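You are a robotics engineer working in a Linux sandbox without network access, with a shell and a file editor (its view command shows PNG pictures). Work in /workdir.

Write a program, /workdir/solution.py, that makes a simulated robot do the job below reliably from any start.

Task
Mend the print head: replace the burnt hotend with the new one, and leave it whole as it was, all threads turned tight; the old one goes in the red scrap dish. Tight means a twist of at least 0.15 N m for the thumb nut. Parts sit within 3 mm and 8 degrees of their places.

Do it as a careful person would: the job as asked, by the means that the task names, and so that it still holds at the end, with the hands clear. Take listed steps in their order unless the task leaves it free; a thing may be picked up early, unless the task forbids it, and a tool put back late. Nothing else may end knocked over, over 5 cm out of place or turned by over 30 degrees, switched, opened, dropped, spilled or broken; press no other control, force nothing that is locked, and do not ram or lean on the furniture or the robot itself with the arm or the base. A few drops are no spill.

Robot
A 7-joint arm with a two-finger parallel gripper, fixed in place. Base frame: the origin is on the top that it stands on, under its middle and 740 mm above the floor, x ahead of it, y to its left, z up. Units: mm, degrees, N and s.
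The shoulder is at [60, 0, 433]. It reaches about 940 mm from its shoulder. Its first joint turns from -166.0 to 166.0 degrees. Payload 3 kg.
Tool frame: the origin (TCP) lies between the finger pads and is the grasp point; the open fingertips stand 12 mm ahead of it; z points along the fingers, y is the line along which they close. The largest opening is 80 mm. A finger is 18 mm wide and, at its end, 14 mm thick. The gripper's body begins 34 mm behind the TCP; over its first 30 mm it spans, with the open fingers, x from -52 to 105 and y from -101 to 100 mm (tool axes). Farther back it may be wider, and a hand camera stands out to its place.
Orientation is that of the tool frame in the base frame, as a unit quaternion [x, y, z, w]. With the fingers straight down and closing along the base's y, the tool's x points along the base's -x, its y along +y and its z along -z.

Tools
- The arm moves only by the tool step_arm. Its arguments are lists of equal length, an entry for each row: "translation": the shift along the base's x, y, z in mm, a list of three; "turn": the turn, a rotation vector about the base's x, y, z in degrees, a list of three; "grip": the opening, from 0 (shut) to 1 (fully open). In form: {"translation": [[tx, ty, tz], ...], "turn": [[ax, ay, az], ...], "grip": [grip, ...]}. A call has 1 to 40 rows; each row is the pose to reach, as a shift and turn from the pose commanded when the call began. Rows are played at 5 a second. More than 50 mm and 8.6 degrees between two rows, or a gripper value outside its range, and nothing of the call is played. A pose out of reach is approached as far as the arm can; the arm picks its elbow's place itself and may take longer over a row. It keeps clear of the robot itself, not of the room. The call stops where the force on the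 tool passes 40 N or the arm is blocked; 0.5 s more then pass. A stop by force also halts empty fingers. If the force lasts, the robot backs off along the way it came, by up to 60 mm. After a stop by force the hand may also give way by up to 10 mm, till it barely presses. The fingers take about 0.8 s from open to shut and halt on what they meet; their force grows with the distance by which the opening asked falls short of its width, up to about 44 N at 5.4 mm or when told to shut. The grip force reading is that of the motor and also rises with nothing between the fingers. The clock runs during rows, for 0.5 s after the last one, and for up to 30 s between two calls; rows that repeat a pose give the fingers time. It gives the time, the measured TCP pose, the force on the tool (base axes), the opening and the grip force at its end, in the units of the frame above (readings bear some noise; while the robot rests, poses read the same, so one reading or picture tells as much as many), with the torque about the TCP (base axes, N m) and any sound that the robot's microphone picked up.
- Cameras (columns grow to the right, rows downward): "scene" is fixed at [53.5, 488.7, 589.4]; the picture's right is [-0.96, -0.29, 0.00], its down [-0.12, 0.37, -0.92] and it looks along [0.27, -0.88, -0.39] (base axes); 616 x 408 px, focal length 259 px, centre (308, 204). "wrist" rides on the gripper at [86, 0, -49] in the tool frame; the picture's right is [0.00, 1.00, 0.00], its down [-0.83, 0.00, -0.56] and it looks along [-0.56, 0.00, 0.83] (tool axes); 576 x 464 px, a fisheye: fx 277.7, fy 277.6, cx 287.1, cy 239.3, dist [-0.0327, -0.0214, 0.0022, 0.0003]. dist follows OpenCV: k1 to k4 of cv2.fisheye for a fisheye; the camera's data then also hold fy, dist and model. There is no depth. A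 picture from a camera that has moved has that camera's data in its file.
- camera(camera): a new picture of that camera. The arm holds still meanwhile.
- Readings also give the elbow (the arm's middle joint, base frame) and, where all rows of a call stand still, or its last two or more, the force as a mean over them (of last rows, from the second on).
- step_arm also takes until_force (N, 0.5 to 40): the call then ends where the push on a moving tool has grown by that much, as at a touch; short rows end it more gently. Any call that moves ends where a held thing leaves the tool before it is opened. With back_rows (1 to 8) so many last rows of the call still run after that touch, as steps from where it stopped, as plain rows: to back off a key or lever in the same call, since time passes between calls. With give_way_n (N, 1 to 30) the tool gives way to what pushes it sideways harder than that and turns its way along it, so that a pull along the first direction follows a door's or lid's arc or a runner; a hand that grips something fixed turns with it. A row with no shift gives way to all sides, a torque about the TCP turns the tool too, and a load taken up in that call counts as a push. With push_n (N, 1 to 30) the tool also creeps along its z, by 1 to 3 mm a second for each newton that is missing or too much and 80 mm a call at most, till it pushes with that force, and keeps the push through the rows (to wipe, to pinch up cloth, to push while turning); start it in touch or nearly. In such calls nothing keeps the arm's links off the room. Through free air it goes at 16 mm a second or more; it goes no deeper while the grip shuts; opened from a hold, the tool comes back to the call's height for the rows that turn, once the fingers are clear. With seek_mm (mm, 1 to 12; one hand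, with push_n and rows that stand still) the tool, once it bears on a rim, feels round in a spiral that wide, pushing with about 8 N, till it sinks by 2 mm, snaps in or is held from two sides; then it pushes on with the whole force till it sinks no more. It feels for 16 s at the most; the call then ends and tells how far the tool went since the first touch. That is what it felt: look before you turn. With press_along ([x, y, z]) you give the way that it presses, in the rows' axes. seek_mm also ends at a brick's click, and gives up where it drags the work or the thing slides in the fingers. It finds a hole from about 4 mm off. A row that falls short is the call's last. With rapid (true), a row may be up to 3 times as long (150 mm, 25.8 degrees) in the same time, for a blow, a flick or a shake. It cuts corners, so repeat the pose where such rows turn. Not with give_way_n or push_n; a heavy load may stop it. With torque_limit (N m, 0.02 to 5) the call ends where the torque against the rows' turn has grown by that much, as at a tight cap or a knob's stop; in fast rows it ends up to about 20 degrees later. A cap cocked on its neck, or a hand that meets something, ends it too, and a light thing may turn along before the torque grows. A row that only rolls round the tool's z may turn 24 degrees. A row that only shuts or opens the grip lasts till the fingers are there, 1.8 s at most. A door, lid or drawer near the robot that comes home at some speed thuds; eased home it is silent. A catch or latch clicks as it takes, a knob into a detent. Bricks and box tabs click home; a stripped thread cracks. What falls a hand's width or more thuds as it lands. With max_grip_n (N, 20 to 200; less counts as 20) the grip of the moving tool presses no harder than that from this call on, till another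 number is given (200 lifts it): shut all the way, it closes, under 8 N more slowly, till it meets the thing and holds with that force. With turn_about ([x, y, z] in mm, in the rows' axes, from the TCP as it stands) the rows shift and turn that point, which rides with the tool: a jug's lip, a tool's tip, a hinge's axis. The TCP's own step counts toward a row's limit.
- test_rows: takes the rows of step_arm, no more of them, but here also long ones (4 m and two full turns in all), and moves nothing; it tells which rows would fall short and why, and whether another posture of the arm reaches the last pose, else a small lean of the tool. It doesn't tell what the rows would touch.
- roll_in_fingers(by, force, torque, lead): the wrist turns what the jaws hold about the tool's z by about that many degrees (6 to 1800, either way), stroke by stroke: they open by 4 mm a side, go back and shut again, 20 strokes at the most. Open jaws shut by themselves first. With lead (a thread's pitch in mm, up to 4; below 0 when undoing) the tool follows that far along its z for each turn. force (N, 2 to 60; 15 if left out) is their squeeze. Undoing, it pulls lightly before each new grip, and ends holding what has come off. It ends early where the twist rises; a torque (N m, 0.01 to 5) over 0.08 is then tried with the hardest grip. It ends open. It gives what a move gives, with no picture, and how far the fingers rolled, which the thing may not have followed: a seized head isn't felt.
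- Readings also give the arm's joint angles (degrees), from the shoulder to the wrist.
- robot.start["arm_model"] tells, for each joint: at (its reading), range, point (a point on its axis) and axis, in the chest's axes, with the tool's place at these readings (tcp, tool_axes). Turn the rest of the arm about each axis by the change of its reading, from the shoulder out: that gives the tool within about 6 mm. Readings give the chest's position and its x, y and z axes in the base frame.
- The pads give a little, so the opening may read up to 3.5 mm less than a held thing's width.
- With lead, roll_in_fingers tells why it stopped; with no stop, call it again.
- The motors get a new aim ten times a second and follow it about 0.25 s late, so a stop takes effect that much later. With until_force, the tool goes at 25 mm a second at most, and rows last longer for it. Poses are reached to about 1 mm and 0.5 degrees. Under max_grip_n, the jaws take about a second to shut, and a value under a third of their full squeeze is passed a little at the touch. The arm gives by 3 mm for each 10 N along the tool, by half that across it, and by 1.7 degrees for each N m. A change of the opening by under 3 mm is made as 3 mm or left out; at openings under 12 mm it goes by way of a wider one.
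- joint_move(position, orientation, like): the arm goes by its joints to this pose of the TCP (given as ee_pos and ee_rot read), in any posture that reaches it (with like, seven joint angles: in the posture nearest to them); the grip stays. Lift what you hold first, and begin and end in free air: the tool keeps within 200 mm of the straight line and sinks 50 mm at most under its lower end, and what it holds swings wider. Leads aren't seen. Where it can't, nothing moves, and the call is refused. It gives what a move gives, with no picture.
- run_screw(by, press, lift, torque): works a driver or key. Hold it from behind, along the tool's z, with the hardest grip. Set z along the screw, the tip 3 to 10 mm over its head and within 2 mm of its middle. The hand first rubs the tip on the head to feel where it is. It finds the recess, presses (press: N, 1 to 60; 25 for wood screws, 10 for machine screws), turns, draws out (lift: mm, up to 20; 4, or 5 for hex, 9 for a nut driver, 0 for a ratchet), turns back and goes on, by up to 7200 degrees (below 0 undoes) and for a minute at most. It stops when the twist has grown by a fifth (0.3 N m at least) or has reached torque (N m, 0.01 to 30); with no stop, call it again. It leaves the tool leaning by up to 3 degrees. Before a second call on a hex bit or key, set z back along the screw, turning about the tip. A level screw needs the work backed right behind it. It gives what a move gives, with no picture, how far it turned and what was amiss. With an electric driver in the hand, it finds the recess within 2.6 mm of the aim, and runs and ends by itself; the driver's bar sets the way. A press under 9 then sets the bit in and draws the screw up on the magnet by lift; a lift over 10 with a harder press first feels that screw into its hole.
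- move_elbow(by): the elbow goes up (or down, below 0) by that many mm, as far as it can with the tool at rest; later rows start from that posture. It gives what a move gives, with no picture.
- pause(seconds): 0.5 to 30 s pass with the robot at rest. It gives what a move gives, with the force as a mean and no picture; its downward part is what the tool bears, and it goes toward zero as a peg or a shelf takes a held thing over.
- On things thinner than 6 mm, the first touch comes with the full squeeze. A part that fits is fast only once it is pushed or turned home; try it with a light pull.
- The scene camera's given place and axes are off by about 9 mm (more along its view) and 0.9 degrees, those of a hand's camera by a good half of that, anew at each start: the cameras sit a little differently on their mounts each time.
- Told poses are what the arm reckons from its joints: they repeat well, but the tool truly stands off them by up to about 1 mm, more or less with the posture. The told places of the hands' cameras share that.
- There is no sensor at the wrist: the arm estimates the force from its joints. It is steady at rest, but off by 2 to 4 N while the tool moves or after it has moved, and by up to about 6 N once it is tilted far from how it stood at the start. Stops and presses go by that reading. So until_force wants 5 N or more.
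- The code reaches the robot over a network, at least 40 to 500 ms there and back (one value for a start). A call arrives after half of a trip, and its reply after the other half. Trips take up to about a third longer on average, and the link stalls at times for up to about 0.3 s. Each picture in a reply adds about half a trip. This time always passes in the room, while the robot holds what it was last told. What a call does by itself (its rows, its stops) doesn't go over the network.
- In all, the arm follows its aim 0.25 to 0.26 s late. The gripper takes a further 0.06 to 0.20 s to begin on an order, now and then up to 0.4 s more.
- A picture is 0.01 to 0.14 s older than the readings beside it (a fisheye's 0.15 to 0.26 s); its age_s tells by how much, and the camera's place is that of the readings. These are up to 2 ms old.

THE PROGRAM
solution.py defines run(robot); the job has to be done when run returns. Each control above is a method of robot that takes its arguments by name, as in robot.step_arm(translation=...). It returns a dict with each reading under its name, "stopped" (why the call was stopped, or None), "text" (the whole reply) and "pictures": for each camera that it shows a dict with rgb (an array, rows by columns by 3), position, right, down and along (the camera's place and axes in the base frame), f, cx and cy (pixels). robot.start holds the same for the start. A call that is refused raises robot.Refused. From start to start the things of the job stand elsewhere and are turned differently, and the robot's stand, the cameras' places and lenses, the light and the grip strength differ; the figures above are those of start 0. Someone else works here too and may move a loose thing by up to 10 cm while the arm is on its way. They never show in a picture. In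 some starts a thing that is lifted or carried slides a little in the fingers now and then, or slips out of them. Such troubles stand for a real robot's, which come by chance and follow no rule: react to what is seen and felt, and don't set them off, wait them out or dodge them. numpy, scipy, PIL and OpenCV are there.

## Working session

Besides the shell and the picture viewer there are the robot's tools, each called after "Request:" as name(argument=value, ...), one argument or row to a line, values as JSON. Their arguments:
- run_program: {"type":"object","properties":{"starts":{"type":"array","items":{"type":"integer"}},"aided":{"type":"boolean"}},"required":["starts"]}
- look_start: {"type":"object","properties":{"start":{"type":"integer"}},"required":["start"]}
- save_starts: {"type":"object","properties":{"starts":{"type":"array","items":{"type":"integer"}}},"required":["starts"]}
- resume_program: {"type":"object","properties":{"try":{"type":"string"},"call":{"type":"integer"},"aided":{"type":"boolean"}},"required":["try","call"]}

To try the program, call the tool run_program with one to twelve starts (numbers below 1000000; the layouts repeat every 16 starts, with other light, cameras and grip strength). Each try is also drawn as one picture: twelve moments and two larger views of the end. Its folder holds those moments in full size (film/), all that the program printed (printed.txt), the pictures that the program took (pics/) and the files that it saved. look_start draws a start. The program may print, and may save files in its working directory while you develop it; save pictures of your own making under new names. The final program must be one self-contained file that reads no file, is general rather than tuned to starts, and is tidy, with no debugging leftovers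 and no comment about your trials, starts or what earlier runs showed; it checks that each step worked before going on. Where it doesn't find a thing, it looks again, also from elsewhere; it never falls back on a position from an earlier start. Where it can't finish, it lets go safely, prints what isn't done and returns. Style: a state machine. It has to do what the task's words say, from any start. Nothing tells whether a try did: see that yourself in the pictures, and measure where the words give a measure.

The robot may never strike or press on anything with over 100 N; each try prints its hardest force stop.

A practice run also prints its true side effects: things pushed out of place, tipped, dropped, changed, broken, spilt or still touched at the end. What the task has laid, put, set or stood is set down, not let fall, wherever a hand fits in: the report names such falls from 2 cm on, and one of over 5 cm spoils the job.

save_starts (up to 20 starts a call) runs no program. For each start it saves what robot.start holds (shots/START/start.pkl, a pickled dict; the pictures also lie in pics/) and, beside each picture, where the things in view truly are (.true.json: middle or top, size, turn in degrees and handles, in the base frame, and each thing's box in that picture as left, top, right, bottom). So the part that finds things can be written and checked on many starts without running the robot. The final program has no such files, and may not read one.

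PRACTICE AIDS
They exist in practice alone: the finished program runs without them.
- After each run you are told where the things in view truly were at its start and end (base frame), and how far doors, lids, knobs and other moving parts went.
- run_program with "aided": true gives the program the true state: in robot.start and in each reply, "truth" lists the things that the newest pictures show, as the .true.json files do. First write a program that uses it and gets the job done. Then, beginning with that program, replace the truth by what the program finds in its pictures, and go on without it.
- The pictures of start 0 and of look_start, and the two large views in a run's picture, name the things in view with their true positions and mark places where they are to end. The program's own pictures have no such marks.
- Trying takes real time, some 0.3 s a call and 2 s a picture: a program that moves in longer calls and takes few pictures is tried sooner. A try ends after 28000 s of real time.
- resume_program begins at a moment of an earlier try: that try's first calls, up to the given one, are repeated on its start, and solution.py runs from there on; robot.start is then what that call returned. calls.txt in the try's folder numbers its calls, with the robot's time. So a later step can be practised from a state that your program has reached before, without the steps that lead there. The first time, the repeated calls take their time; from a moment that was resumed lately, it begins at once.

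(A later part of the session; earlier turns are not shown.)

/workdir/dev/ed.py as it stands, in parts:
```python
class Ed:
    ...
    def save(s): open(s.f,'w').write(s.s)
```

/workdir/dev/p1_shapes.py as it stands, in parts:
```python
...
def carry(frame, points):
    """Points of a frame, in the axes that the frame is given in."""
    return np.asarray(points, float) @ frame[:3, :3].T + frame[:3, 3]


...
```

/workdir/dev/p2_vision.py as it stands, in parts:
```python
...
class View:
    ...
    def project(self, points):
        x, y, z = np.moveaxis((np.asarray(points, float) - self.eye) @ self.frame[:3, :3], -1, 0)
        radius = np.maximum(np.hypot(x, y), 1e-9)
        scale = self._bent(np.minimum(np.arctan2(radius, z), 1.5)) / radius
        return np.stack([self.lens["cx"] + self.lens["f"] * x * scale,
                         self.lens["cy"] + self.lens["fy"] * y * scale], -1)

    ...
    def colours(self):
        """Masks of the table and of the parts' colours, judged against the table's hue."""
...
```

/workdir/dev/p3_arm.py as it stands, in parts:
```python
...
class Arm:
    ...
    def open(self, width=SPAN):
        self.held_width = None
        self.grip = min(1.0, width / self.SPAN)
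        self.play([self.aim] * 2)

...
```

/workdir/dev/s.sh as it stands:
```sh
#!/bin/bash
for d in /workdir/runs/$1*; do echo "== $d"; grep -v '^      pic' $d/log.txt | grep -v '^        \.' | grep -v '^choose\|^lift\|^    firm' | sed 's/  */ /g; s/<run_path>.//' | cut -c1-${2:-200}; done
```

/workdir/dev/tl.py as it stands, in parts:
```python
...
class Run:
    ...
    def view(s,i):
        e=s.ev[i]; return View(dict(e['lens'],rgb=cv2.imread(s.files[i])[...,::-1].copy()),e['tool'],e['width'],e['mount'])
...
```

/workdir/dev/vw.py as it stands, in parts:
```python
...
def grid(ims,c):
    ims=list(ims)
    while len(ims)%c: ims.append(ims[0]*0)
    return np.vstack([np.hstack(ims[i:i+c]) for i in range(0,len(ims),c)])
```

```bash
cd /workdir/dev; ./s.sh 028_start6 190 | head -200
```

```text
== /workdir/runs/028_start6
find_head call 0 t 0.0
measure_head call 4 t 4.7
 head [145.68 561.44 -0. -0. -0. 45.09] mount [ 8.22 -2.17 -5.5 -0.62 -0.25 0.05] [0.58 0.57 0.49 0.6 0.54]
survey call 19 t 24.9
 sight scrap dish [133.47 -17.96 -0.17 0. 0.01 17.08] 0.37 0.96 
 sight new hotend [-109.51 -11.93 -0.03 0. -0. 155.9 ] 0.44 0.62 
take_off fan duct call 19 t 24.9
 seat fan duct [-0.21 -0.41 -0.59 0.04 -0.07 -0.1 ] 0.55 0.6 
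 gripped fan duct [-0.02 -0.42 -0.1 0. 0. -0.12] 40.8 [-0.4 0.8 0.4]
park fan duct call 28 t 44.8
 held fan duct [-0.1 0. -0.29 0.14 -0.23 -0.21] vs usual [-0.1 0. -0.29 0.14 -0.23 -0.21] 0.6 0.47 UNSURE
TROUBLE Trouble: it has slipped out of the fingers
recover fan duct call 31 t 48.8
 dropped at [ 0.01 -120.18 39.99 0. 0. -0.12]
locate fan duct call 33 t 52.0
 sight fan duct [ -48.17 -283.73 15.12 78.51 52.39 52.39] 0.42 0.76 | askew [ -85.82 -35.45 13.67 80.28 -85.95 -102.9 ] 0.14 0.19 UNSURE
take_off thumb nut call 38 t 58.6
 seat thumb nut [ 0.02 -0.19 -0.28 0.09 0.02 0.09] 0.67 0.81 
 gripped thumb nut [ 0.13 0.81 10.7 -0.02 -0.28 81.99] 22.8 [-1.5 -0.5 -2. ]
park thumb nut call 54 t 250.2
 held thumb nut [-0.55 -1.33 -0.3 0.26 -0.05 15.07] vs usual [-0.55 -1.33 -5.8 0.26 -0.05 15.07] 0.7 0.9 
 down [ -0.88 -121.77 0.1 0.15 -0.08 14.95]
take_off clamp call 60 t 265.8
 seat clamp [ 0.2 -0.2 -0.6 0.03 0.01 0.3 ] 0.62 0.61 
 gripped clamp [ 0.41 -0.31 0.1 0.14 -0.55 -0.06] 15.6 [-2. -0.2 -2.3]
park clamp call 69 t 281.6
 held clamp [ 0.41 0.14 -1.21 -0.12 0.23 0.24] vs usual [ 0.41 0.14 -1.21 -0.12 0.23 0.24] 0.58 0.81 
 down [ -79.39 -119.8 0.79 -0.05 -0.11 30.19]
take_off burnt hotend call 75 t 295.6
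 gripped burnt hotend [ 0.03 -0.34 -0.29 -0.19 0.17 0.24] 20.6 [-2.2 -1. -0.4]
discard burnt hotend call 83 t 311.3
 sight scrap dish [134.9 -18.87 -0.24 -0. 0. 17.15] 0.32 0.95 
 held burnt hotend [-0.15 0.45 -0.3 0.1 -0.01 0.23] vs usual [-0.15 0.45 -0.3 0.1 -0.01 0.23] 0.55 0.68 
 sight scrap dish [135.36 -21.14 -0.04 0.01 0.01 17.15] 0.36 0.95 
 down [134.81 -19.51 3.5 0.15 -0.13 -14.86]
locate burnt hotend call 91 t 328.4
 sight scrap dish [134.75 -18.76 -0.23 0. 0. 17.22] 0.3 0.94 
pick_up new hotend call 95 t 332.9
 sight new hotend [-109.37 -11.88 -0.09 0. -0. 156.42] 0.69 0.83 
 sight new hotend [-109.1 -12.67 -0.07 0. -0.01 156.04] 0.65 0.87 
 gripped new hotend [ 0.09 -0.04 -0. 0. -0. -0. ] 20.8 [-0.6 0.8 -0.5]
insert new hotend call 107 t 356.3
TROUBLE Trouble: it has to be taken anew
recover new hotend call 107 t 356.3
park new hotend call 109 t 359.3
 held new hotend [-0.2 -0.16 -0.28 -0.14 -0.01 0.22] vs usual [ 0.12 6.14 -1.35 0.13 0.33 -179.84] 0.57 0.85 
 down [ 81.45 -160.52 -0.56 -0.23 -0.03 60.13]
pick_up new hotend call 115 t 375.6
 sight new hotend [ 81.7 -159.99 -0.18 0. -0. 60.23] 0.72 0.75 
 sight new hotend [ 81.11 -160.37 -0.21 0. -0. 59.97] 0.66 0.75 
 gripped new hotend [-0.03 0. -0.1 0.01 0.11 -0. ] 20.6 [-1.3 -0.1 -0.2]
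insert new hotend call 128 t 402.5
 held new hotend [-0.19 -0.23 -0.15 -0.01 -0.02 0.09] vs usual [-0.2 0.2 -0.46 0.1 -0.04 -0.02] 0.58 0.67 
 tried [ 0. 0. 0. -0.] -> [ 0.3 -0.39 3.25 -0.14] [-1.1 0.4 -2.2]
 walls [ 0.67 -0.46 0.74] [ 0.28 0.69 2.86 -0.15 -0.02 -0.14]
 seated new hotend [ 0.37 0.38 -0.65 0. -0.08 -0.14] from goal [ 0.37 0.38 -0.65 0. -0.08 -0.14] [-0.1 -2.3 1.3]
verify new hotend call 140 t 425.4
 checked new hotend [0.46 0.11 0.27 0.14 0.01 0.08] 0.57 0.79 
pick_up clamp call 148 t 435.1
 sight clamp [ -79.31 -120.02 -0.33 0. 0. 30.28] 0.6 0.89 
 sight clamp [ -80.18 -120.09 -0.37 0. 0. 29.84] 0.68 0.9 
 gripped clamp [ 0. -0. 0. -0. -0. -0.] 15.4 [ 0. 0.1 -1. ]
insert clamp call 161 t 459.0
 held clamp [ 0.24 -0.38 0.09 -0.03 -0.09 -0.42] vs usual [ 0.02 -0.17 0.53 -0.12 -0.02 -0.53] 0.6 0.81 
 tried [ 0.2 -0.2 -0.6 0.3] -> [ 0.24 -0.09 9.83 0.38] [-1.2 -1.4 -1.1]
 tried [ 0.19 0.01 -0.6 0.3 ] -> [0.19 0.03 1.93 0.43] [-0.4 -0.4 -2.6]
 seated clamp [ 0.62 0.46 0.23 -0.13 0.24 0.43] from goal [ 0.42 0.65 0.83 -0.16 0.23 0.13] [-1. -1.6 -1.3]
verify clamp call 174 t 479.4
 checked clamp [ 0.83 -0.06 0.02 0.35 0.16 0.85] 0.65 0.85 
pick_up thumb nut call 183 t 492.0
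 sight thumb nut [ -0.06 -120.78 -0.09 0.01 0. 19.08] 0.63 0.79 
 sight thumb nut [ -0.32 -120.63 -0.02 0.01 -0. 16.86] 0.73 0.89 
 gripped thumb nut [ 0. 0. -0. 0. 0. -0.] 23.2 [-0.4 -1.6 -0.7]
insert thumb nut call 196 t 515.8
 held thumb nut [-0.08 -0.38 -0.07 0.2 0.08 -0.01] vs usual [-0.31 -0.1 -0.09 0.04 0.1 -0.3 ] 0.71 0.9 
 tried [ 0.02 -0.19 -0.28 0.09] -> [0.08 0.1 5.01 0.09] [-0.5 -1.6 -1.5]
 pull 0.0 [ -1.6 9. -11.1]
 seated thumb nut [ 0.39 0.55 4.72 0.2 0.2 -120.1 ] from goal [ 0.36 0.75 4.99 0.18 0.1 -120.19] [-1.8 0.8 -1.1]
tighten thumb nut call 208 t 534.8
verify thumb nut call 230 t 711.1
 checked thumb nut [ -0.08 -0.19 0.51 0.38 -0.35 -10.18] 0.7 0.84 
pick_up fan duct call 239 t 723.4
 sight fan duct [ -52.08 -287.6 14.96 75.98 57.63 57.63] 0.54 0.57 
 sight fan duct [ -50.79 -287.88 14.52 75.97 57.64 57.65] 0.6 0.77 
 gripped fan duct [ 0.09 0.1 0.05 0. 0. -0. ] 41.0 [-0.6 -1.1 -0.5]
insert fan duct call 252 t 750.4
TROUBLE Trouble: it has to be taken anew
recover fan duct call 252 t 750.4
park fan duct call 254 t 753.6
 held fan duct [-0.45 0.29 -0.76 0.09 0.11 0.05] vs usual [ -0.23 -23.61 29.39 -104.01 0.2 0.09] 0.53 0.84 
 down [ -5.21 -140.43 14.15 -82.64 10.69 -12.15]
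pick_up fan duct call 260 t 770.2
 sight fan duct [ -5.76 -146.57 15.1 5.31 124.79 124.79] 0.26 0.59 
 sight fan duct [ -6.61 -145.83 14.94 15.68 119.28 119.29] 0.53 0.65 
 sight fan duct [ -10.1 -144.76 14.92 15.54 119.37 119.37] 0.34 0.59 
 gripped fan duct [ 0.09 -0. -0.05 -0. 0. -0. ] 41.0 [-1. -0.4 -1.6]
TROUBLE Trouble: it has slipped out of the fingers
recover fan duct call 277 t 801.8
 dropped at [ -8.57 -138.34 39.99 -89.39 11.51 -11.66]
locate fan duct call 279 t 805.0
 sight fan duct [ 30.38 -131.07 24.98 169.53 -58.2 2.46] 0.31 0.52 UNSURE askew won; lying [ 24.44 -128.87 42.04 53.8 171.77 0.01] 0.19 0.44 UNSURE
 sight fan duct [ 23.96 -130.02 41.78 56.49 170.9 -0.01] 0.28 0.6 | askew [ 27.82 -130.59 31.24 167.19 -54.4 -17.54] 0.21 0.68 
pick_up fan duct call 287 t 826.2
 sight fan duct NONE
 sight fan duct [ 32.68 -131.42 22.51 -167.79 55.86 7.32] 0.23 0.53 UNSURE askew won; lying [ 26.83 -133.39 41.85 -171. 56.2 -0.01] 0.21 0.41 UNSURE
 sight fan duct [-495.08 293.62 0.03 0. 0. 12.27] 0.28 0.56 UNSURE | askew [ 31.89 -129.79 28.75 -54.33 -161.1 30.72] 0.31 0.52 UNSURE
 sight fan duct [-10.11 275.94 -0.03 0. -0. 95.25] 0.41 0.33 UNSURE
 sight fan duct [ 24.67 -129.05 13.44 159.91 -52.89 -14.77] 0.36 0.5 UNSURE askew won; lying [ 38.57 -117.29 20.46 95.29 47.84 -95.3 ] 0.35 0.4 UNSURE
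 sight fan duct [ 31.06 -128.69 -0.02 0. 0. -36.02] 0.6 0.67 
 sight fan duct [ 89.59 -61.1 -0.07 0. 0. 47.58] 0.23 0.34 UNSURE
 sight fan duct [ 13.13 349.39 0. 0. -0. 83.57] 0.57 0.4 UNSURE
 sight fan duct [ -4.33 -143.36 15.64 87.49 -24.87 -24.87] 0.52 0.55 | askew [ -16.11 -155.59 28.66 170.36 -48.51 9.66] 0.45 0.62 
 sight fan duct NONE
 sight fan duct [ 89.81 -57.29 0.03 0. 0. 27.21] 0.21 0.27 UNSURE
 sight fan duct [ -14.52 -158.47 28.09 -169.24 47.12 14.17] 0.36 0.5 UNSURE askew won; lying [ -18.01 -157.18 41.91 50.35 172.81 0. ] 0.28 0.42 UNSURE
 sight fan duct [ -5.09 -143.13 15.26 87.5 -24.79 -24.8 ] 0.49 0.61 | askew [ -16.46 -157.76 26.8 -171.69 49.15 -3.62] 0.34 0.7 
 sight fan duct NONE
 sight fan duct [ 90.14 -59.01 -0.02 0. -0. 33.48] 0.2 0.31 UNSURE
 sight fan duct [ -14.25 -158.39 27.41 -169.64 47.49 13.56] 0.34 0.5 UNSURE askew won; lying [ -17.87 -156.93 41.85 -172.75 50.56 -0. ] 0.3 0.42 UNSURE
 sight fan duct [ -5.28 -143.37 15.2 87.5 -24.79 -24.79] 0.5 0.61 | askew [ -6.72 -143.13 11.69 87.67 -25.56 -25.55] 0.4 0.69 
 sight fan duct NONE
 sight fan duct [ 89.42 -60.33 -0.01 0. -0. 39.07] 0.21 0.32 UNSURE
 sight fan duct [ -14.57 -158.62 28.08 -45.56 -164.62 -5.8 ] 0.36 0.5 askew won; lying [ -18.16 -157.43 42.01 -173.12 49.3 -0. ] 0.25 0.43 UNSURE
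TROUBLE Trouble: it looks different each time
recover fan duct call 339 t 983.2
pick_up fan duct call 340 t 991.9
 sight fan duct [ 36.03 324.12 0.01 0. -0. 77.51] 0.47 0.49 UNSURE | askew [ -9.8 -157.88 16.48 48.37 169.62 17.14] 0.46 0.64 
 sight fan duct [ 87.84 -57.62 -0.01 0. 0. 37.19] 0.15 0.33 UNSURE | askew [ -17.83 -161.77 30.17 -160.9 37.23 12.38] 0.14 0.48 UNSURE
 sight fan duct [ -8.43 -141.35 15.08 87.53 -24.62 -24.62] 0.32 0.49 UNSURE | askew [ -6.35 -144.59 9.34 98.64 -20.75 -28.81] 0.3 0.59 
 sight fan duct [ -13.73 -157.59 24.21 -45.7 -162.78 -14.75] 0.48 0.44 UNSURE askew won; lying [ 23.82 281.28 0.03 0. 0. 76.94] 0.32 0.35 UNSURE
 sight fan duct [ 16.25 271.14 -0.03 0. 0. 91.72] 0.32 0.28 UNSURE | askew [ -20.65 -160.67 31.73 -157.71 44.21 -2.48] 0.31 0.5 UNSURE
 sight fan duct [-12.15 226.5 0.03 0. -0. 145.96] 0.4 0.41 UNSURE | askew [ -14.57 -158.62 28.08 -45.56 -164.62 -5.8 ] 0.0 0.0 UNSURE
 sight fan duct [ -5.36 -144.06 15.06 87.61 -24.24 -24.25] 0.51 0.65 | askew [ 9.24 166.64 67.15 -135.23 70.79 19.44] 0.24 0.26 UNSURE
 sight fan duct [ 93.54 -59.78 -0.16 0. -0. 39.78] 0.22 0.3 UNSURE
 sight fan duct [ 89.8 -60.41 -0.02 0. -0. 37.98] 0.22 0.28 UNSURE
 sight fan duct [ -5.1 -143.49 15.14 87.41 -25.19 -25.2 ] 0.5 0.37 UNSURE | askew [ -14.59 -158.48 27.83 -168.97 46.72 13.43] 0.36 0.5 UNSURE
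 sight fan duct [ -5.73 -143.73 15.27 87.53 -24.6 -24.61] 0.45 0.62 | askew [ -6.92 -142.71 11.88 87.53 -25.01 -24.75] 0.38 0.7 
 sight fan duct NONE
 sight fan duct [ 88.67 -57.07 0.01 0. 0. 32.19] 0.19 0.25 UNSURE
 sight fan duct [ -18.01 -156.96 42.09 50.39 172.8 0.01] 0.26 0.42 UNSURE | askew [ -15.05 -159.24 27.89 -44.18 -167.18 -14.7 ] 0.28 0.51 UNSURE
 sight fan duct [ -5.39 -143.33 15.51 87.51 -24.73 -24.74] 0.48 0.62 | askew [ -6.86 -142.99 12.17 87.81 -25.44 -25.31] 0.4 0.7 
 sight fan duct NONE
 sight fan duct [ 89.76 -62.06 -0.03 0. -0. 46.22] 0.24 0.29 UNSURE
 sight fan duct [ -13.07 -157.16 21.29 44.83 169.7 2.33] 0.3 0.53 UNSURE askew won; lying [ -18.25 -157.36 42.05 -173.24 48.88 -0. ] 0.24 0.44 UNSURE
 sight fan duct [ -5.18 -143.23 15.22 87.5 -24.79 -24.79] 0.5 0.61 | askew [ -6.66 -142.9 11.71 87.67 -25.53 -25.07] 0.39 0.7 
 sight fan duct NONE
 sight fan duct [ 86.35 -60.39 -0.04 0. -0. 51.26] 0.19 0.29 UNSURE
 sight fan duct [ -14.85 -158.8 27.97 -169.4 47.22 14.25] 0.35 0.49 UNSURE askew won; lying [ -8.48 -141.1 15.03 88.26 -20.72 -20.72] 0.23 0.44 UNSURE
 sight fan duct [ -5.68 -143.45 15.28 87.55 -24.55 -24.56] 0.45 0.63 | askew [ -7.01 -142.78 11.64 87.11 -24.78 -25.03] 0.43 0.7 
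TROUBLE Trouble: it looks different each time
recover fan duct call 403 t 1179.0
pick_up fan duct call 404 t 1187.5
 sight fan duct [ 79.88 -54.67 -0.01 0. 0. 57.94] 0.17 0.27 UNSURE
 sight fan duct [ -13.51 -158.94 22.23 -167.66 46.46 5.15] 0.22 0.53 UNSURE askew won; lying [ -18.17 -159.89 41.78 46.27 173.95 0. ] 0.21 0.41 UNSURE
 sight fan duct [-529.16 269.2 0.05 0. 0. 7.77] 0.49 0.66 | askew [ -12.48 -156.08 27.79 154.7 -44.35 -11.41] 0.31 0.53 UNSURE
 sight fan duct [-528.17 267.45 0.04 -0. 0. -174.55] 0.04 0.0 UNSURE
 sight fan duct [-521.99 309.7 0.02 0. 0. -19.32] 0.18 0.41 UNSURE
 sight fan duct [-555.22 279.93 0.08 0. -0. 118.33] 0.11 0.35 UNSURE | askew [-571.58 298.51 33.34 -32.06 -16.09 162.3 ] 0.2 0.07 UNSURE
 sight fan duct [-528.77 268.28 0.02 -0. 0. -169.68] 0.06 0.08 UNSURE | askew [-560.35 295.23 46.45 63.37 10.69 -140.46] 0.16 0.07 UNSURE
 sight fan duct [-528.36 268.89 0.03 -0. 0. -170.59] 0.08 0.0 UNSURE
 sight fan duct [-546.27 264.02 41.94 -177.9 -27.43 0. ] 0.15 0.19 UNSURE
 sight fan duct [-515.73 365.27 0.03 0. 0. -22.66] 0.48 0.67 
 sight fan duct [-572.96 310.06 0. 0. 0. 90.32] 0.16 0.34 UNSURE
TROUBLE Trouble: the arm was held up (stopped in row 7: the force on the tool passed its limit at 40 N (the readings are from after the stop); the commanded pose is now the measured one)
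recover fan duct call 438 t 1285.7
pick_up fan duct call 439 t 1287.2
TROUBLE Trouble: the arm was held up (stopped in row 2: the force on the tool passed its limit at 40 N (the readings are from after the stop); the commanded pose is now the measured one)
recover fan duct call 441 t 1289.3
pick_up fan duct call 442 t 1291.0
TROUBLE Trouble: the arm was held up (stopped in row 2: the force on the tool passed its limit at 40 N (the readings are from after the stop); the commanded pose is now the measured one)
recover fan duct call 444 t 1293.2
pick_up fan duct call 445 t 1294.9
TROUBLE Trouble: the arm was held up (stopped in row 2: the force on the tool passed its limit at 40 N (the readings are from after the stop); the commanded pose is now the measured one)
recover fan duct call 447 t 1297.0
pick_up fan duct call 448 t 1298.8
TROUBLE Trouble: the arm was held up (stopped in row 3: the force on the tool passed its limit at 40 N (the readings are from after the stop); the commanded pose is now the measured one)
recover fan duct call 450 t 1301.0
pick_up fan duct call 451 t 1302.5
TROUBLE Trouble: the arm was held up (stopped in row 2: the force on the tool passed its limit at 40 N (the readings are from after the stop); the commanded pose is now the measured one)
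recover fan duct call 453 t 1304.6
pick_up fan duct call 454 t 1306.1
TROUBLE Trouble: the arm was held up (stopped in row 3: the force on the tool passed its limit at 40 N (the readings are from after the stop); the commanded pose is now the measured one)
give_up fan duct call 456 t 1308.3
```

```bash
cd /workdir/dev; ./s.sh 028_start10 190 | head -60; ./s.sh 028_start11 190 | grep -A45 'insert thumb' | head -90
```

```text
== /workdir/runs/028_start10
find_head call 0 t 0.0
measure_head call 4 t 5.2
 head [145.89 490.65 0. -0. -0. 44.99] mount [-3.69 -3.42 2.68 -0.1 -0.04 0.05] [0.66 0.69 0.6 0.73 0.62]
survey call 19 t 24.2
 sight scrap dish [149.16 -18.81 -0.19 -0. 0.01 14.31] 0.37 0.96 
 sight new hotend [-114.21 9.98 -0.01 0. -0. 68.35] 0.48 0.71 
take_off fan duct call 19 t 24.2
 seat fan duct [ 0.21 -0.27 -0.46 0.22 -0.03 0.07] 0.57 0.67 
 gripped fan duct [-0.12 -0.26 0.3 0.05 -0.11 -0.01] 40.8 [0.5 1.7 0.4]
park fan duct call 28 t 42.9
 held fan duct [-0.1 -0.4 -0.8 0.29 0.07 0.02] vs usual [-0.1 -0.4 -0.8 0.29 0.07 0.02] 0.63 0.79 
 down [ -0.39 -120.28 -0.81 0.55 0.01 -14.97]
take_off thumb nut call 34 t 56.3
 seat thumb nut [ 0.14 -0.16 -0.15 0.15 0.03 -0.04] 0.71 0.84 
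 gripped thumb nut [ -0.52 -0.66 9.1 0.23 -0.09 -179.04] 22.8 [ 0.5 -1.2 -0.6]
park thumb nut call 54 t 263.2
TROUBLE Trouble: it has slipped out of the fingers
recover thumb nut call 56 t 269.6
 dropped at [-63.38 -95. 39.99 0.24 -0.27 -7.3 ]
locate thumb nut call 58 t 272.4
 sight thumb nut [-64.33 62.66 -0.25 0.01 0. -58.39] 0.54 0.9 | askew [ -64.53 65.75 18.95 -37.58 -173.52 -0.47] 0.49 0.91 
take_off clamp call 63 t 279.1
 seat clamp [-0.25 0.02 -0.25 -0.02 -0.2 0.19] 0.73 0.83 
 gripped clamp [ 0.26 -0.57 -0.3 -0.23 -0.27 0.15] 15.6 [ 0. 0.7 -0.5]
park clamp call 72 t 301.6
 held clamp [ 0.44 -0.36 -0.74 -0. 0.26 -0.51] vs usual [ 0.44 -0.36 -0.74 -0. 0.26 -0.51] 0.75 0.95 
 down [ -79.32 -119.67 -1.05 -0.41 0.02 29.3 ]
take_off burnt hotend call 78 t 315.1
 gripped burnt hotend [-0.38 0.33 -0.1 -0.08 0.21 -0.16] 20.8 [-0.2 -0.3 0.2]
discard burnt hotend call 86 t 330.5
 sight scrap dish [150.66 -21.15 0.35 0.01 -0. 13.94] 0.41 0.96 
 held burnt hotend [ 0.5 0.28 -0.44 0.23 0.04 0.11] vs usual [ 0.5 0.28 -0.44 0.23 0.04 0.11] 0.61 0.63 
 sight scrap dish [151.22 -21.39 0.16 0.02 0. 14.16] 0.41 0.96 
 down [151.34 -20.68 6.95 7.14 -0.75 -14.82]
locate burnt hotend call 94 t 346.9
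 sight scrap dish [151.54 -21.29 0.27 0.01 -0. 14.23] 0.43 0.95 
pick_up new hotend call 98 t 351.0
 sight new hotend [-113.63 9.25 -0.23 0.01 -0. 68.68] 0.72 0.82 
 sight new hotend [-113.55 8.61 -0.07 0. -0. 68.68] 0.72 0.81 
 gripped new hotend [-0.04 -0.09 -0. 0. -0. -0. ] 20.8 [0.1 0.5 1. ]
insert new hotend call 110 t 374.0
 held new hotend [ 0.77 0.69 -0.48 -0. -0.02 -0.03] vs usual [ 0.43 0.81 -0.75 -0.05 -0.24 0.09] 0.63 0.65 
 tried [ 0. 0. 0. -0.] -> [ 0.05 0.63 3.75 -0.07] [ 0.1 0.3 -0.5]
 walls [ 1.24 -0.17 1.24] [ 0.21 1.22 3.15 -0.07 0.12 -0.18]
 seated new hotend [-0.22 1.39 -0.56 0.04 0.16 -0.07] from goal [-0.22 1.39 -0.56 0.04 0.16 -0.07] [-0.2 -0.1 2.1]
verify new hotend call 122 t 395.7
 checked new hotend [-0.14 0.04 0.06 -0.01 0.06 0.04] 0.64 0.9 
pick_up clamp call 130 t 404.8
 sight clamp [ -79.42 -120.35 -0.29 0. -0. 29.49] 0.76 0.92 
 sight clamp [ -80.15 -120.31 -0.37 0.01 -0. 29.43] 0.76 0.95 
 gripped clamp [-0.11 -0.03 -0. -0.32 -0.04 -0. ] 15.6 [-0.5 0. 0.2]
insert clamp call 143 t 427.8
 held clamp [ 0.54 -0.9 -0.34 -0.02 -0.12 -0.05] vs usual [ 0.72 -0.64 -0.5 -0.2 0.01 -0.03] 0.65 0.95 
 tried [-0.25 0.02 -0.25 0.19] -> [-0.65 0.22 10.6 0.27] [0.5 0.8 0.2]
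 tried [-0.73 0.19 -0.25 0.19] -> [-0.43 0.15 1.4 0.27] [-0.1 0.3 1.4]
 seated clamp [-0.27 0.2 -0.5 0.03 -0.33 0.27] from goal [-0.01 0.18 -0.25 0.06 -0.13 0.07] [-0.1 0.5 0.3]
verify clamp call 156 t 446.8
 checked clamp [-0.4 0.01 0.11 0.14 0.1 0.34] 0.65 0.86 
pick_up thumb nut call 165 t 458.9
insert thumb nut call 171 t 507.9
 held thumb nut [ 0.26 -0.72 -0.3 0.2 0.01 -0.06] vs usual [ 0.39 -0.6 -0.52 0.26 0.11 -0.27] 0.7 0.91 
 tried [-0.05 -0.2 -0.22 -0.06] -> [ 0.12 0.92 6.18 -0.04] [ 1. -0.8 2.3]
 pull 3.2 [1.6 1.6 2.3]
 tried [-0.05 -0.2 -0.22 -0.06] -> [-1.25 -0.65 6.28 0.11] [-0.5 -0.9 4.6]
 pull 3.3 [ 2.3 -1. 2.8]
 tried [-0.05 -0.2 -0.22 -0.06] -> [-0.95 -1.98 6.48 0. ] [-0.9 -1.3 3.7]
 pull 3.4 [-1. -0.2 0.9]
 tried [-0.05 -0.2 -0.22 -0.06] -> [ 0.98 -1. 6.28 0.11] [1.1 1.5 2.8]
 pull 3.4 [ 0.1 -1.8 2.1]
 tried [-0.05 -0.2 -0.22 -0.06] -> [ 1.74 0.09 6.28 -0.04] [1.7 0.4 1.8]
 pull 3.4 [-0.1 -0.4 2.6]
 tried [-0.05 -0.2 -0.22 -0.06] -> [ 0.07 0.69 6.28 -0.15] [ 0.9 -1.6 3. ]
 pull 3.1 [-1.6 1.5 2.7]
 tried [-0.05 -0.2 -0.22 -0.06] -> [-0.19 1.47 5.98 0.21] [0.1 0.1 2.9]
 pull 3.0 [0.2 1.2 2.5]
 tried [-0.05 -0.2 -0.22 -0.06] -> [-1.79 1.18 5.98 -0.04] [0.8 1.5 0.3]
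 pull 3.0 [-0.2 -0.1 2.1]
 tried [-0.05 -0.2 -0.22 -0.06] -> [-1.96 -0.88 6.48 -0.04] [ 2. -1.4 4.1]
 pull 3.1 [ 2. -0.3 2.8]
 tried [-0.05 -0.2 -0.22 -0.06] -> [ 0.49 -2.24 6.48 -0.15] [-0.4 2.2 2.3]
 pull 2.9 [ 0.3 -0.3 2.3]
 tried [-0.05 -0.2 -0.22 -0.06] -> [ 1.92 -0.28 6.38 -0.15] [-1.2 -2.9 3.7]
 pull 3.3 [-0.7 -0.8 0.2]
 tried [-0.05 -0.2 -0.22 -0.06] -> [1.42 0.66 6.28 0.21] [0.5 2.2 2.5]
 pull 3.2 [-1. 0. 2.]
 tried [-0.05 -0.2 -0.22 -0.06] -> [-0.56 1.8 5.88 -0.15] [0.6 1.1 2.5]
 pull 2.8 [1.7 0. 0.8]
TROUBLE Trouble: its thread does not take
recover thumb nut call 288 t 764.2
park thumb nut call 290 t 767.7
 held thumb nut [ -0.72 -4.78 -0.19 -23.77 2.36 4.22] vs usual [ -0.35 -5.38 -0.73 -23.51 2.52 3.99] 0.5 0.89 
 held thumb nut [ 0.14 0.01 -0.06 -0.08 0.01 -0. ] vs usual [ -0.21 -5.38 -0.8 -23.58 2.53 3.98] 0.51 0.88 
 down [ -80.05 -120.54 -0.85 -2.31 2.32 -25.35]
pick_up thumb nut call 298 t 788.6
 sight thumb nut [ -79.37 -119.91 -0.58 0.01 0. -17.52] 0.82 0.91 
 sight thumb nut [ -79.74 -120.07 -0.38 0.01 0. -17.96] 0.85 0.95 
 gripped thumb nut [-0.04 0.13 -0. 0. -0. -0. ] 23.6 [ 2.1 -0.5 2.7]
insert thumb nut call 310 t 814.3
 held thumb nut [ 0.36 -0.74 0.31 0.18 0.04 0.05] vs usual [ 0.22 -0.68 0.43 0.25 -0.05 0.33] 0.7 0.91 
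 tried [-0.05 -0.2 -0.22 -0.06] -> [ 0.15 0.2 4.93 -0.42] [ 1.3 -1.3 3.3]
 pull 0.1 [ 2.8 -3.5 -5.4]
 seated thumb nut [ -0.22 -0.63 4.63 0.12 0.02 -120.18] from goal [ -0.17 -0.41 4.85 -0. -0.18 -120.11] [ 1.1 -3.7 1. ]
tighten thumb nut call 322 t 836.9
verify thumb nut call 344 t 1018.4
 checked thumb nut [-0.16 0.02 0.01 0.17 -0.19 -0.3 ] 0.74 0.92 
pick_up fan duct call 353 t 1032.6
 sight fan duct [ 0.76 -119.75 -0.37 0.02 0. 0.75] 0.7 0.74 
 sight fan duct [ 0.37 -120.56 -0.45 0.01 -0. 0.18] 0.72 0.71 
 gripped fan duct [ 0.14 -0. 0.1 0. -0. 0. ] 41.0 [ 2. -0.1 5.8]
insert fan duct call 366 t 1060.1
 held fan duct [ 0.75 0.24 -0.06 0.39 0.14 0.1 ] vs usual [0.24 0.29 0.19 0.4 0.13 0.01] 0.58 0.64 
 tried [ 0.06 -0.28 -0.47 0.28] -> [0.22 0.01 0.79 0.13] [0.6 1.6 5.3]
 press -1.3 -0.03 [-1.2 -6.1 19.2]
 pull 0.0 [ 0.6 3. -4.5]
 press -1.3 -0.03 [-0.5 -7.8 17.5]
 seated fan duct [-0.06 -0.27 -0.51 0.23 -0.06 0.13] from goal [-0.13 0.01 -0.03 0. -0.02 -0.15] [ 0.4 -0.6 3.6]
verify fan duct call 380 t 1086.9
 checked fan duct [ 0.03 0.04 -0.19 -0.04 -0. -0.28] 0.66 0.77 
inspect call 389 t 1099.4
 sight scrap dish [272.38 -7.09 -0.16 0. 0. 29.35] 0.48 0.93 
 checked clamp [ 0.48 -0.27 -0.09 -0.06 0.03 0.02] 0.69 0.87 
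 checked thumb nut [-0.1 0.01 0.21 0.21 0.01 -0.27] 0.7 0.91 
 checked fan duct [ 0.03 -0.01 0.11 -0.04 -0. -0.5 ] 0.61 0.78 
```

```bash
cd /workdir/dev; cat > /tmp/a.py <<'E'
exec(open('/workdir/dev/tl.py').read())
r=Run('028_start4')
ims=[]
def crop(v,P,half=50,s=4):
    c=v.project(P); M=np.array([[s,0,(half-c[0])*s],[0,s,(half-c[1])*s]]); im=cv2.warpAffine(v.lens['rgb'],M,(2*half*s,2*half*s),flags=cv2.INTER_CUBIC)
    return (255*(im/255.)**.8).astype(np.uint8)
h=r.ev[9]['head']
for i,P in ((8,(20,24,80)),(9,(-40,-126,10)),(10,(-40,-126,10)),(29,(-40,-126,10)),(30,(-40,-126,10)),(31,(20,24,118)),(38,(20,24,80)),(39,(20,24,80))):
    ims.append(crop(r.view(i),carry(h,P)))
save('a',grid(ims,4))
E
python /tmp/a.py;  ./s.sh 028_start11 190 | grep -n -B3 -A14 'slipped'
```

```text
(no output)
```

View /workdir/view/a.png

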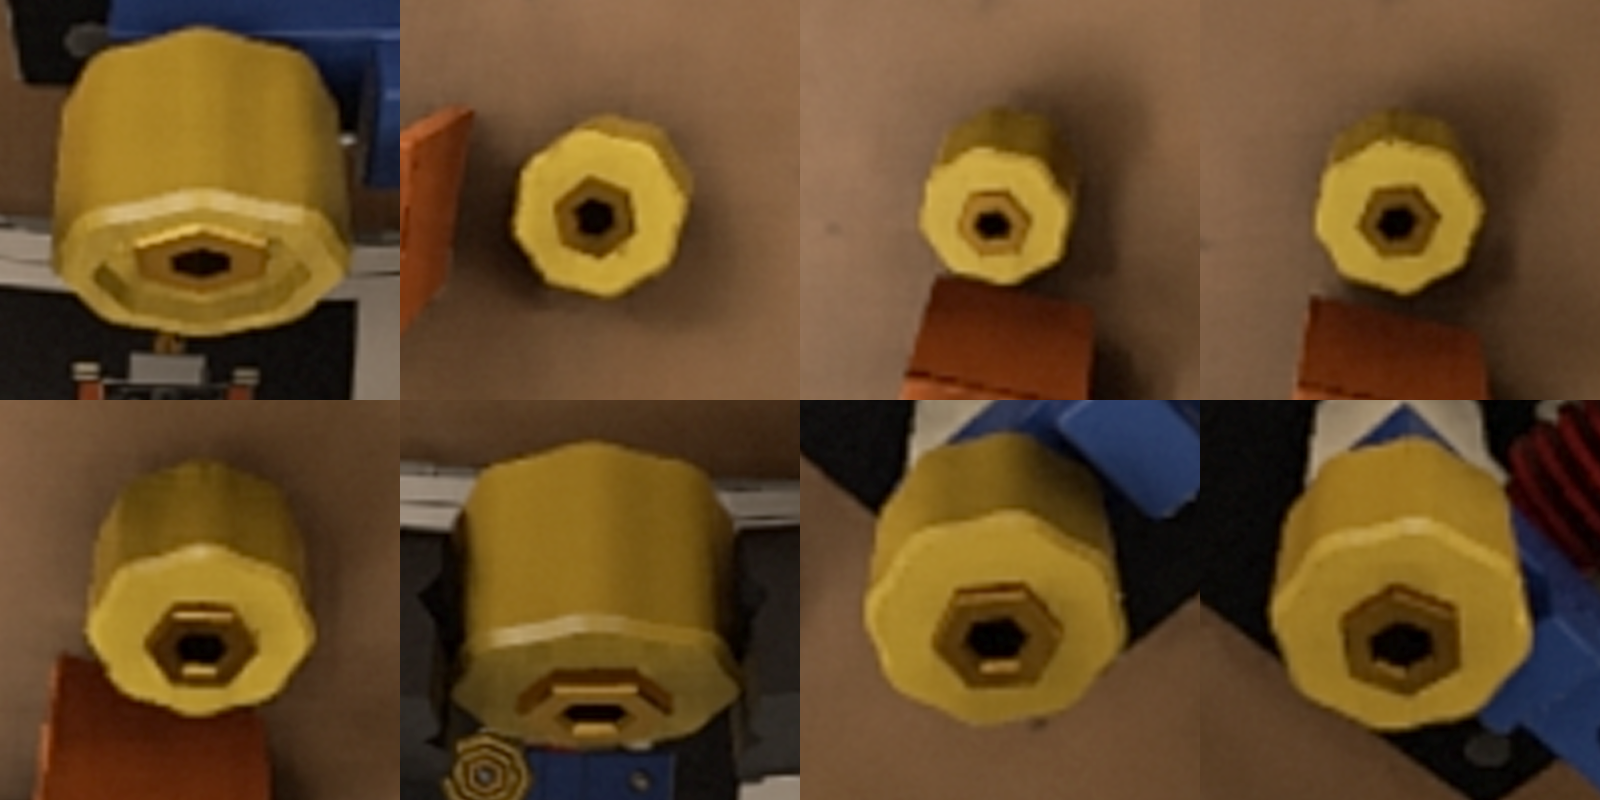

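```bash
cd /workdir/dev; cat >> tl.py <<'E'
def crop(v,P,half=50,s=4,g=.8):
    c=v.project(P); M=np.array([[s,0,(half-c[0])*s],[0,s,(half-c[1])*s]]); im=cv2.warpAffine(v.lens['rgb'],M,(2*half*s,2*half*s),flags=cv2.INTER_CUBIC)
    return (255*(im/255.)**g).astype(np.uint8)
E
cat > /tmp/a.py <<'E'
exec(open('/workdir/dev/tl.py').read())
r=Run('028_start6')
h=r.ev[9]['head']
idx=[i for i,e in enumerate(r.ev) if e['call']>230][:24]
print([(i,r.ev[i]['call']) for i in idx])
ims=[]
for i in idx:
    c=r.ev[i]['call']
    P=(-50,-287,15) if c<253 else (-5,-143,15) if c<279 else (28,-130,20) if c<310 else (-5,-143,15)
    ims.append(crop(r.view(i),carry(h,P),half=90,s=1.5 and 2,g=.7))
    cv2.putText(ims[-1],f'{i} c{c}',(5,20),0,.7,(255,255,0),2)
save('a',grid(ims[2:22],5))
E
python /tmp/a.py
```

```text
[(33, 235), (34, 239), (35, 243), (36, 246), (37, 256), (38, 264), (39, 267), (40, 271), (41, 282), (42, 284), (43, 287), (44, 290), (45, 292), (46, 295), (47, 297), (48, 299), (49, 301), (50, 304), (51, 307), (52, 309), (53, 312), (54, 315), (55, 317), (56, 320)]
```

View /workdir/view/a.png

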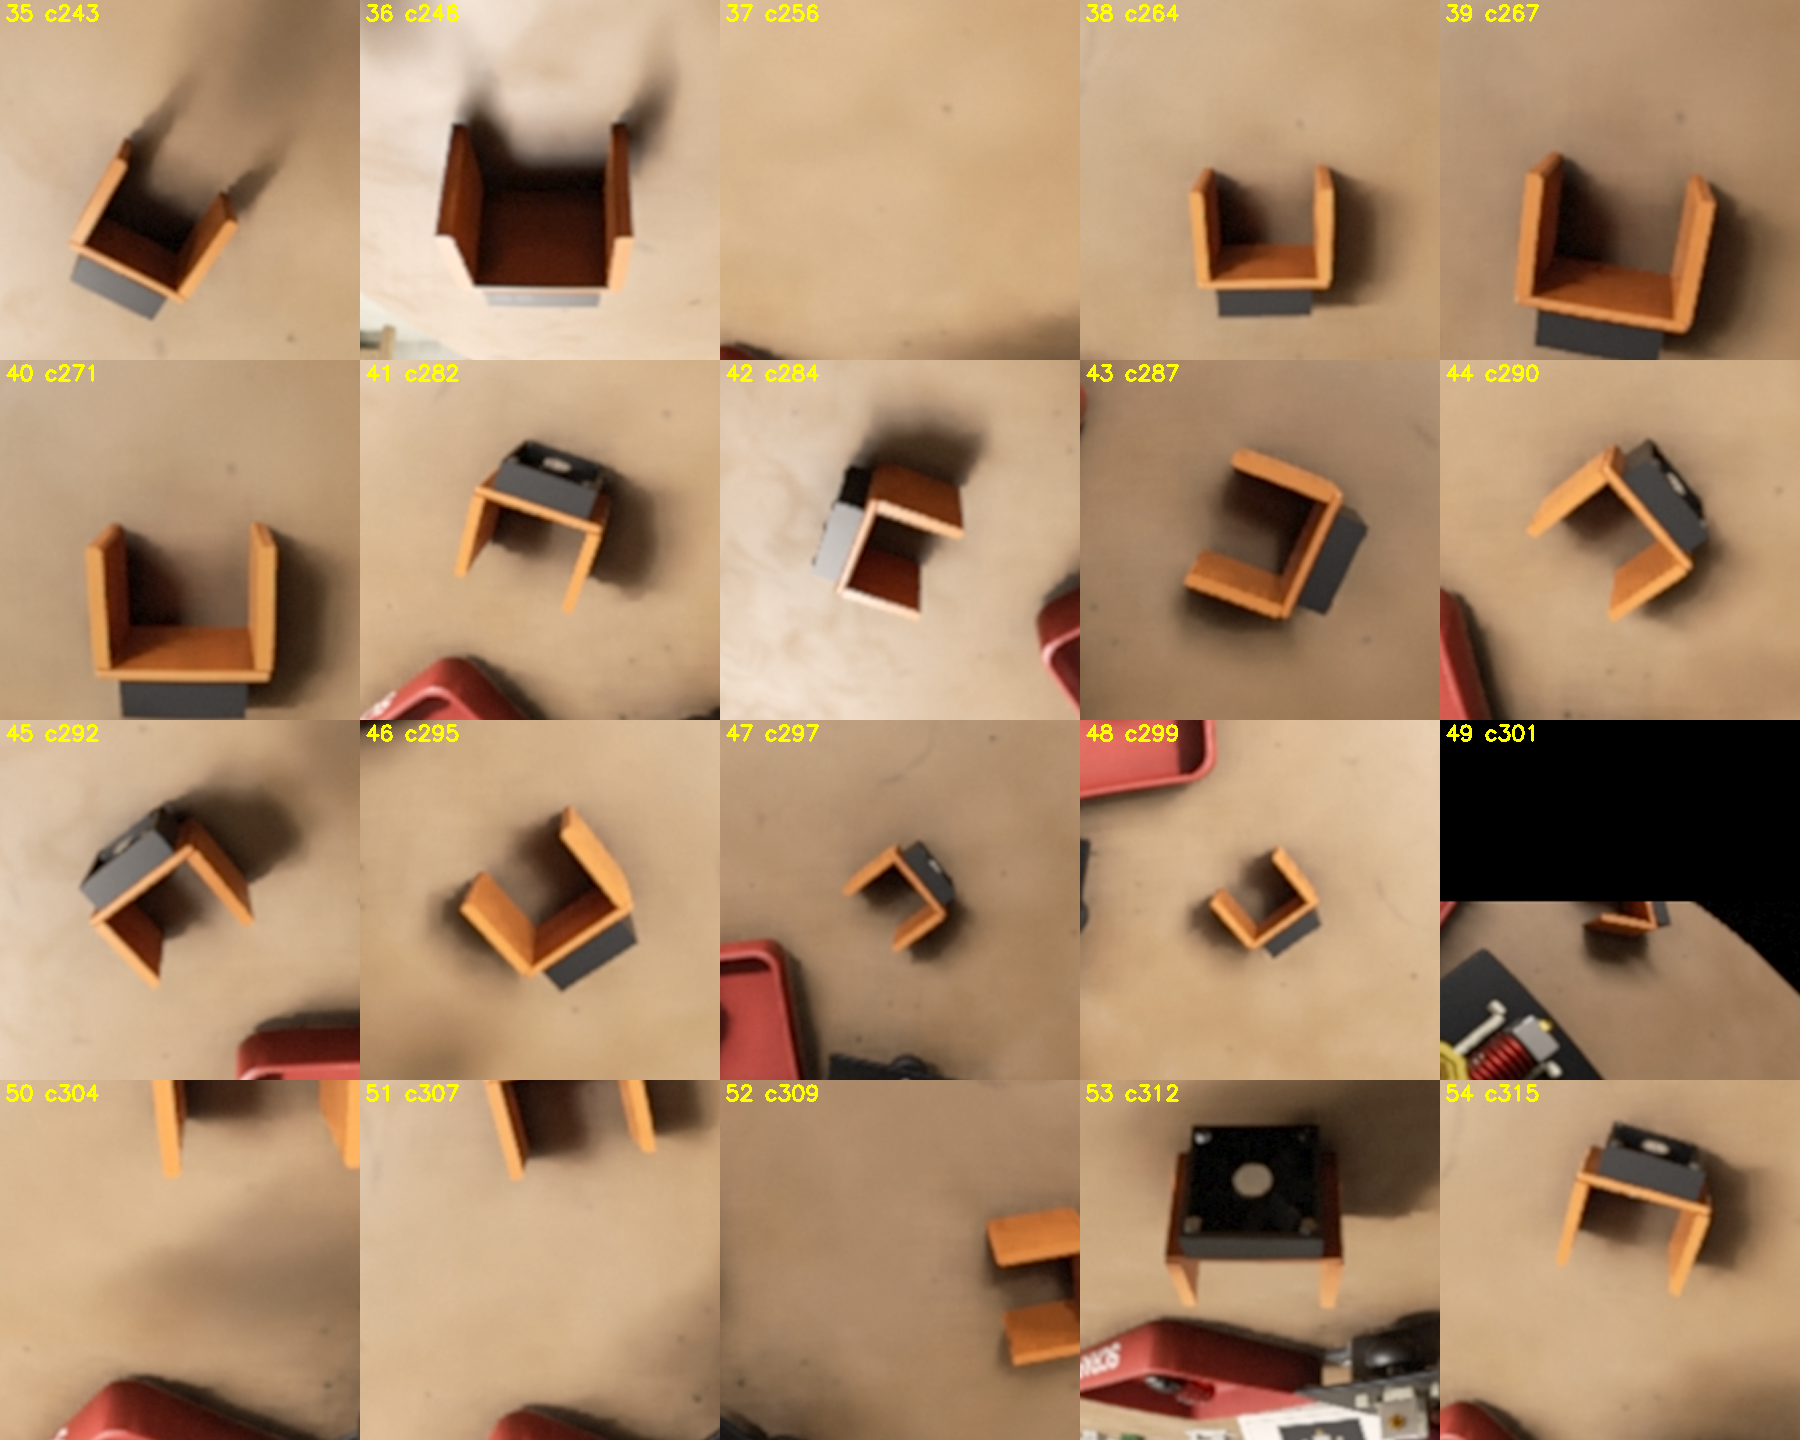

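```bash
cd /workdir/dev; cat >> tl.py <<'E'
def maskim(v):
    im=(v.lens['rgb']*0.25).astype(np.uint8)
    for k,c in dict(table=(110,90,60),black=(0,0,90),red=(255,0,0),orange=(255,150,0),yellow=(255,255,0),blue=(0,160,255)).items(): im[v.colours[k]]=c
    return im
def cropim(im,c,half=50,s=4):
    M=np.array([[s,0,(half-c[0])*s],[0,s,(half-c[1])*s]],float); return cv2.warpAffine(im,M,(int(2*half*s),int(2*half*s)),flags=cv2.INTER_NEAREST)
E
cat > /tmp/a.py <<'E'
exec(open('/workdir/dev/tl.py').read())
r=Run('028_start6')
h=r.ev[9]['head']
ims=[]
for i in (36,38,40,41,42,43,44,45,46,53):
    c=r.ev[i]['call']; v=r.view(i)
    P=(-50,-287,15) if c<253 else (-5,-143,15) if c<279 else (28,-130,20) if c<310 else (-5,-143,15)
    P=carry(h,P)
    ims+= [crop(v,P,half=90,s=2,g=1),cropim(maskim(v),v.project(P),90,2)]
save('a',grid(ims,4))
E
python /tmp/a.py
```

```text
(no output)
```

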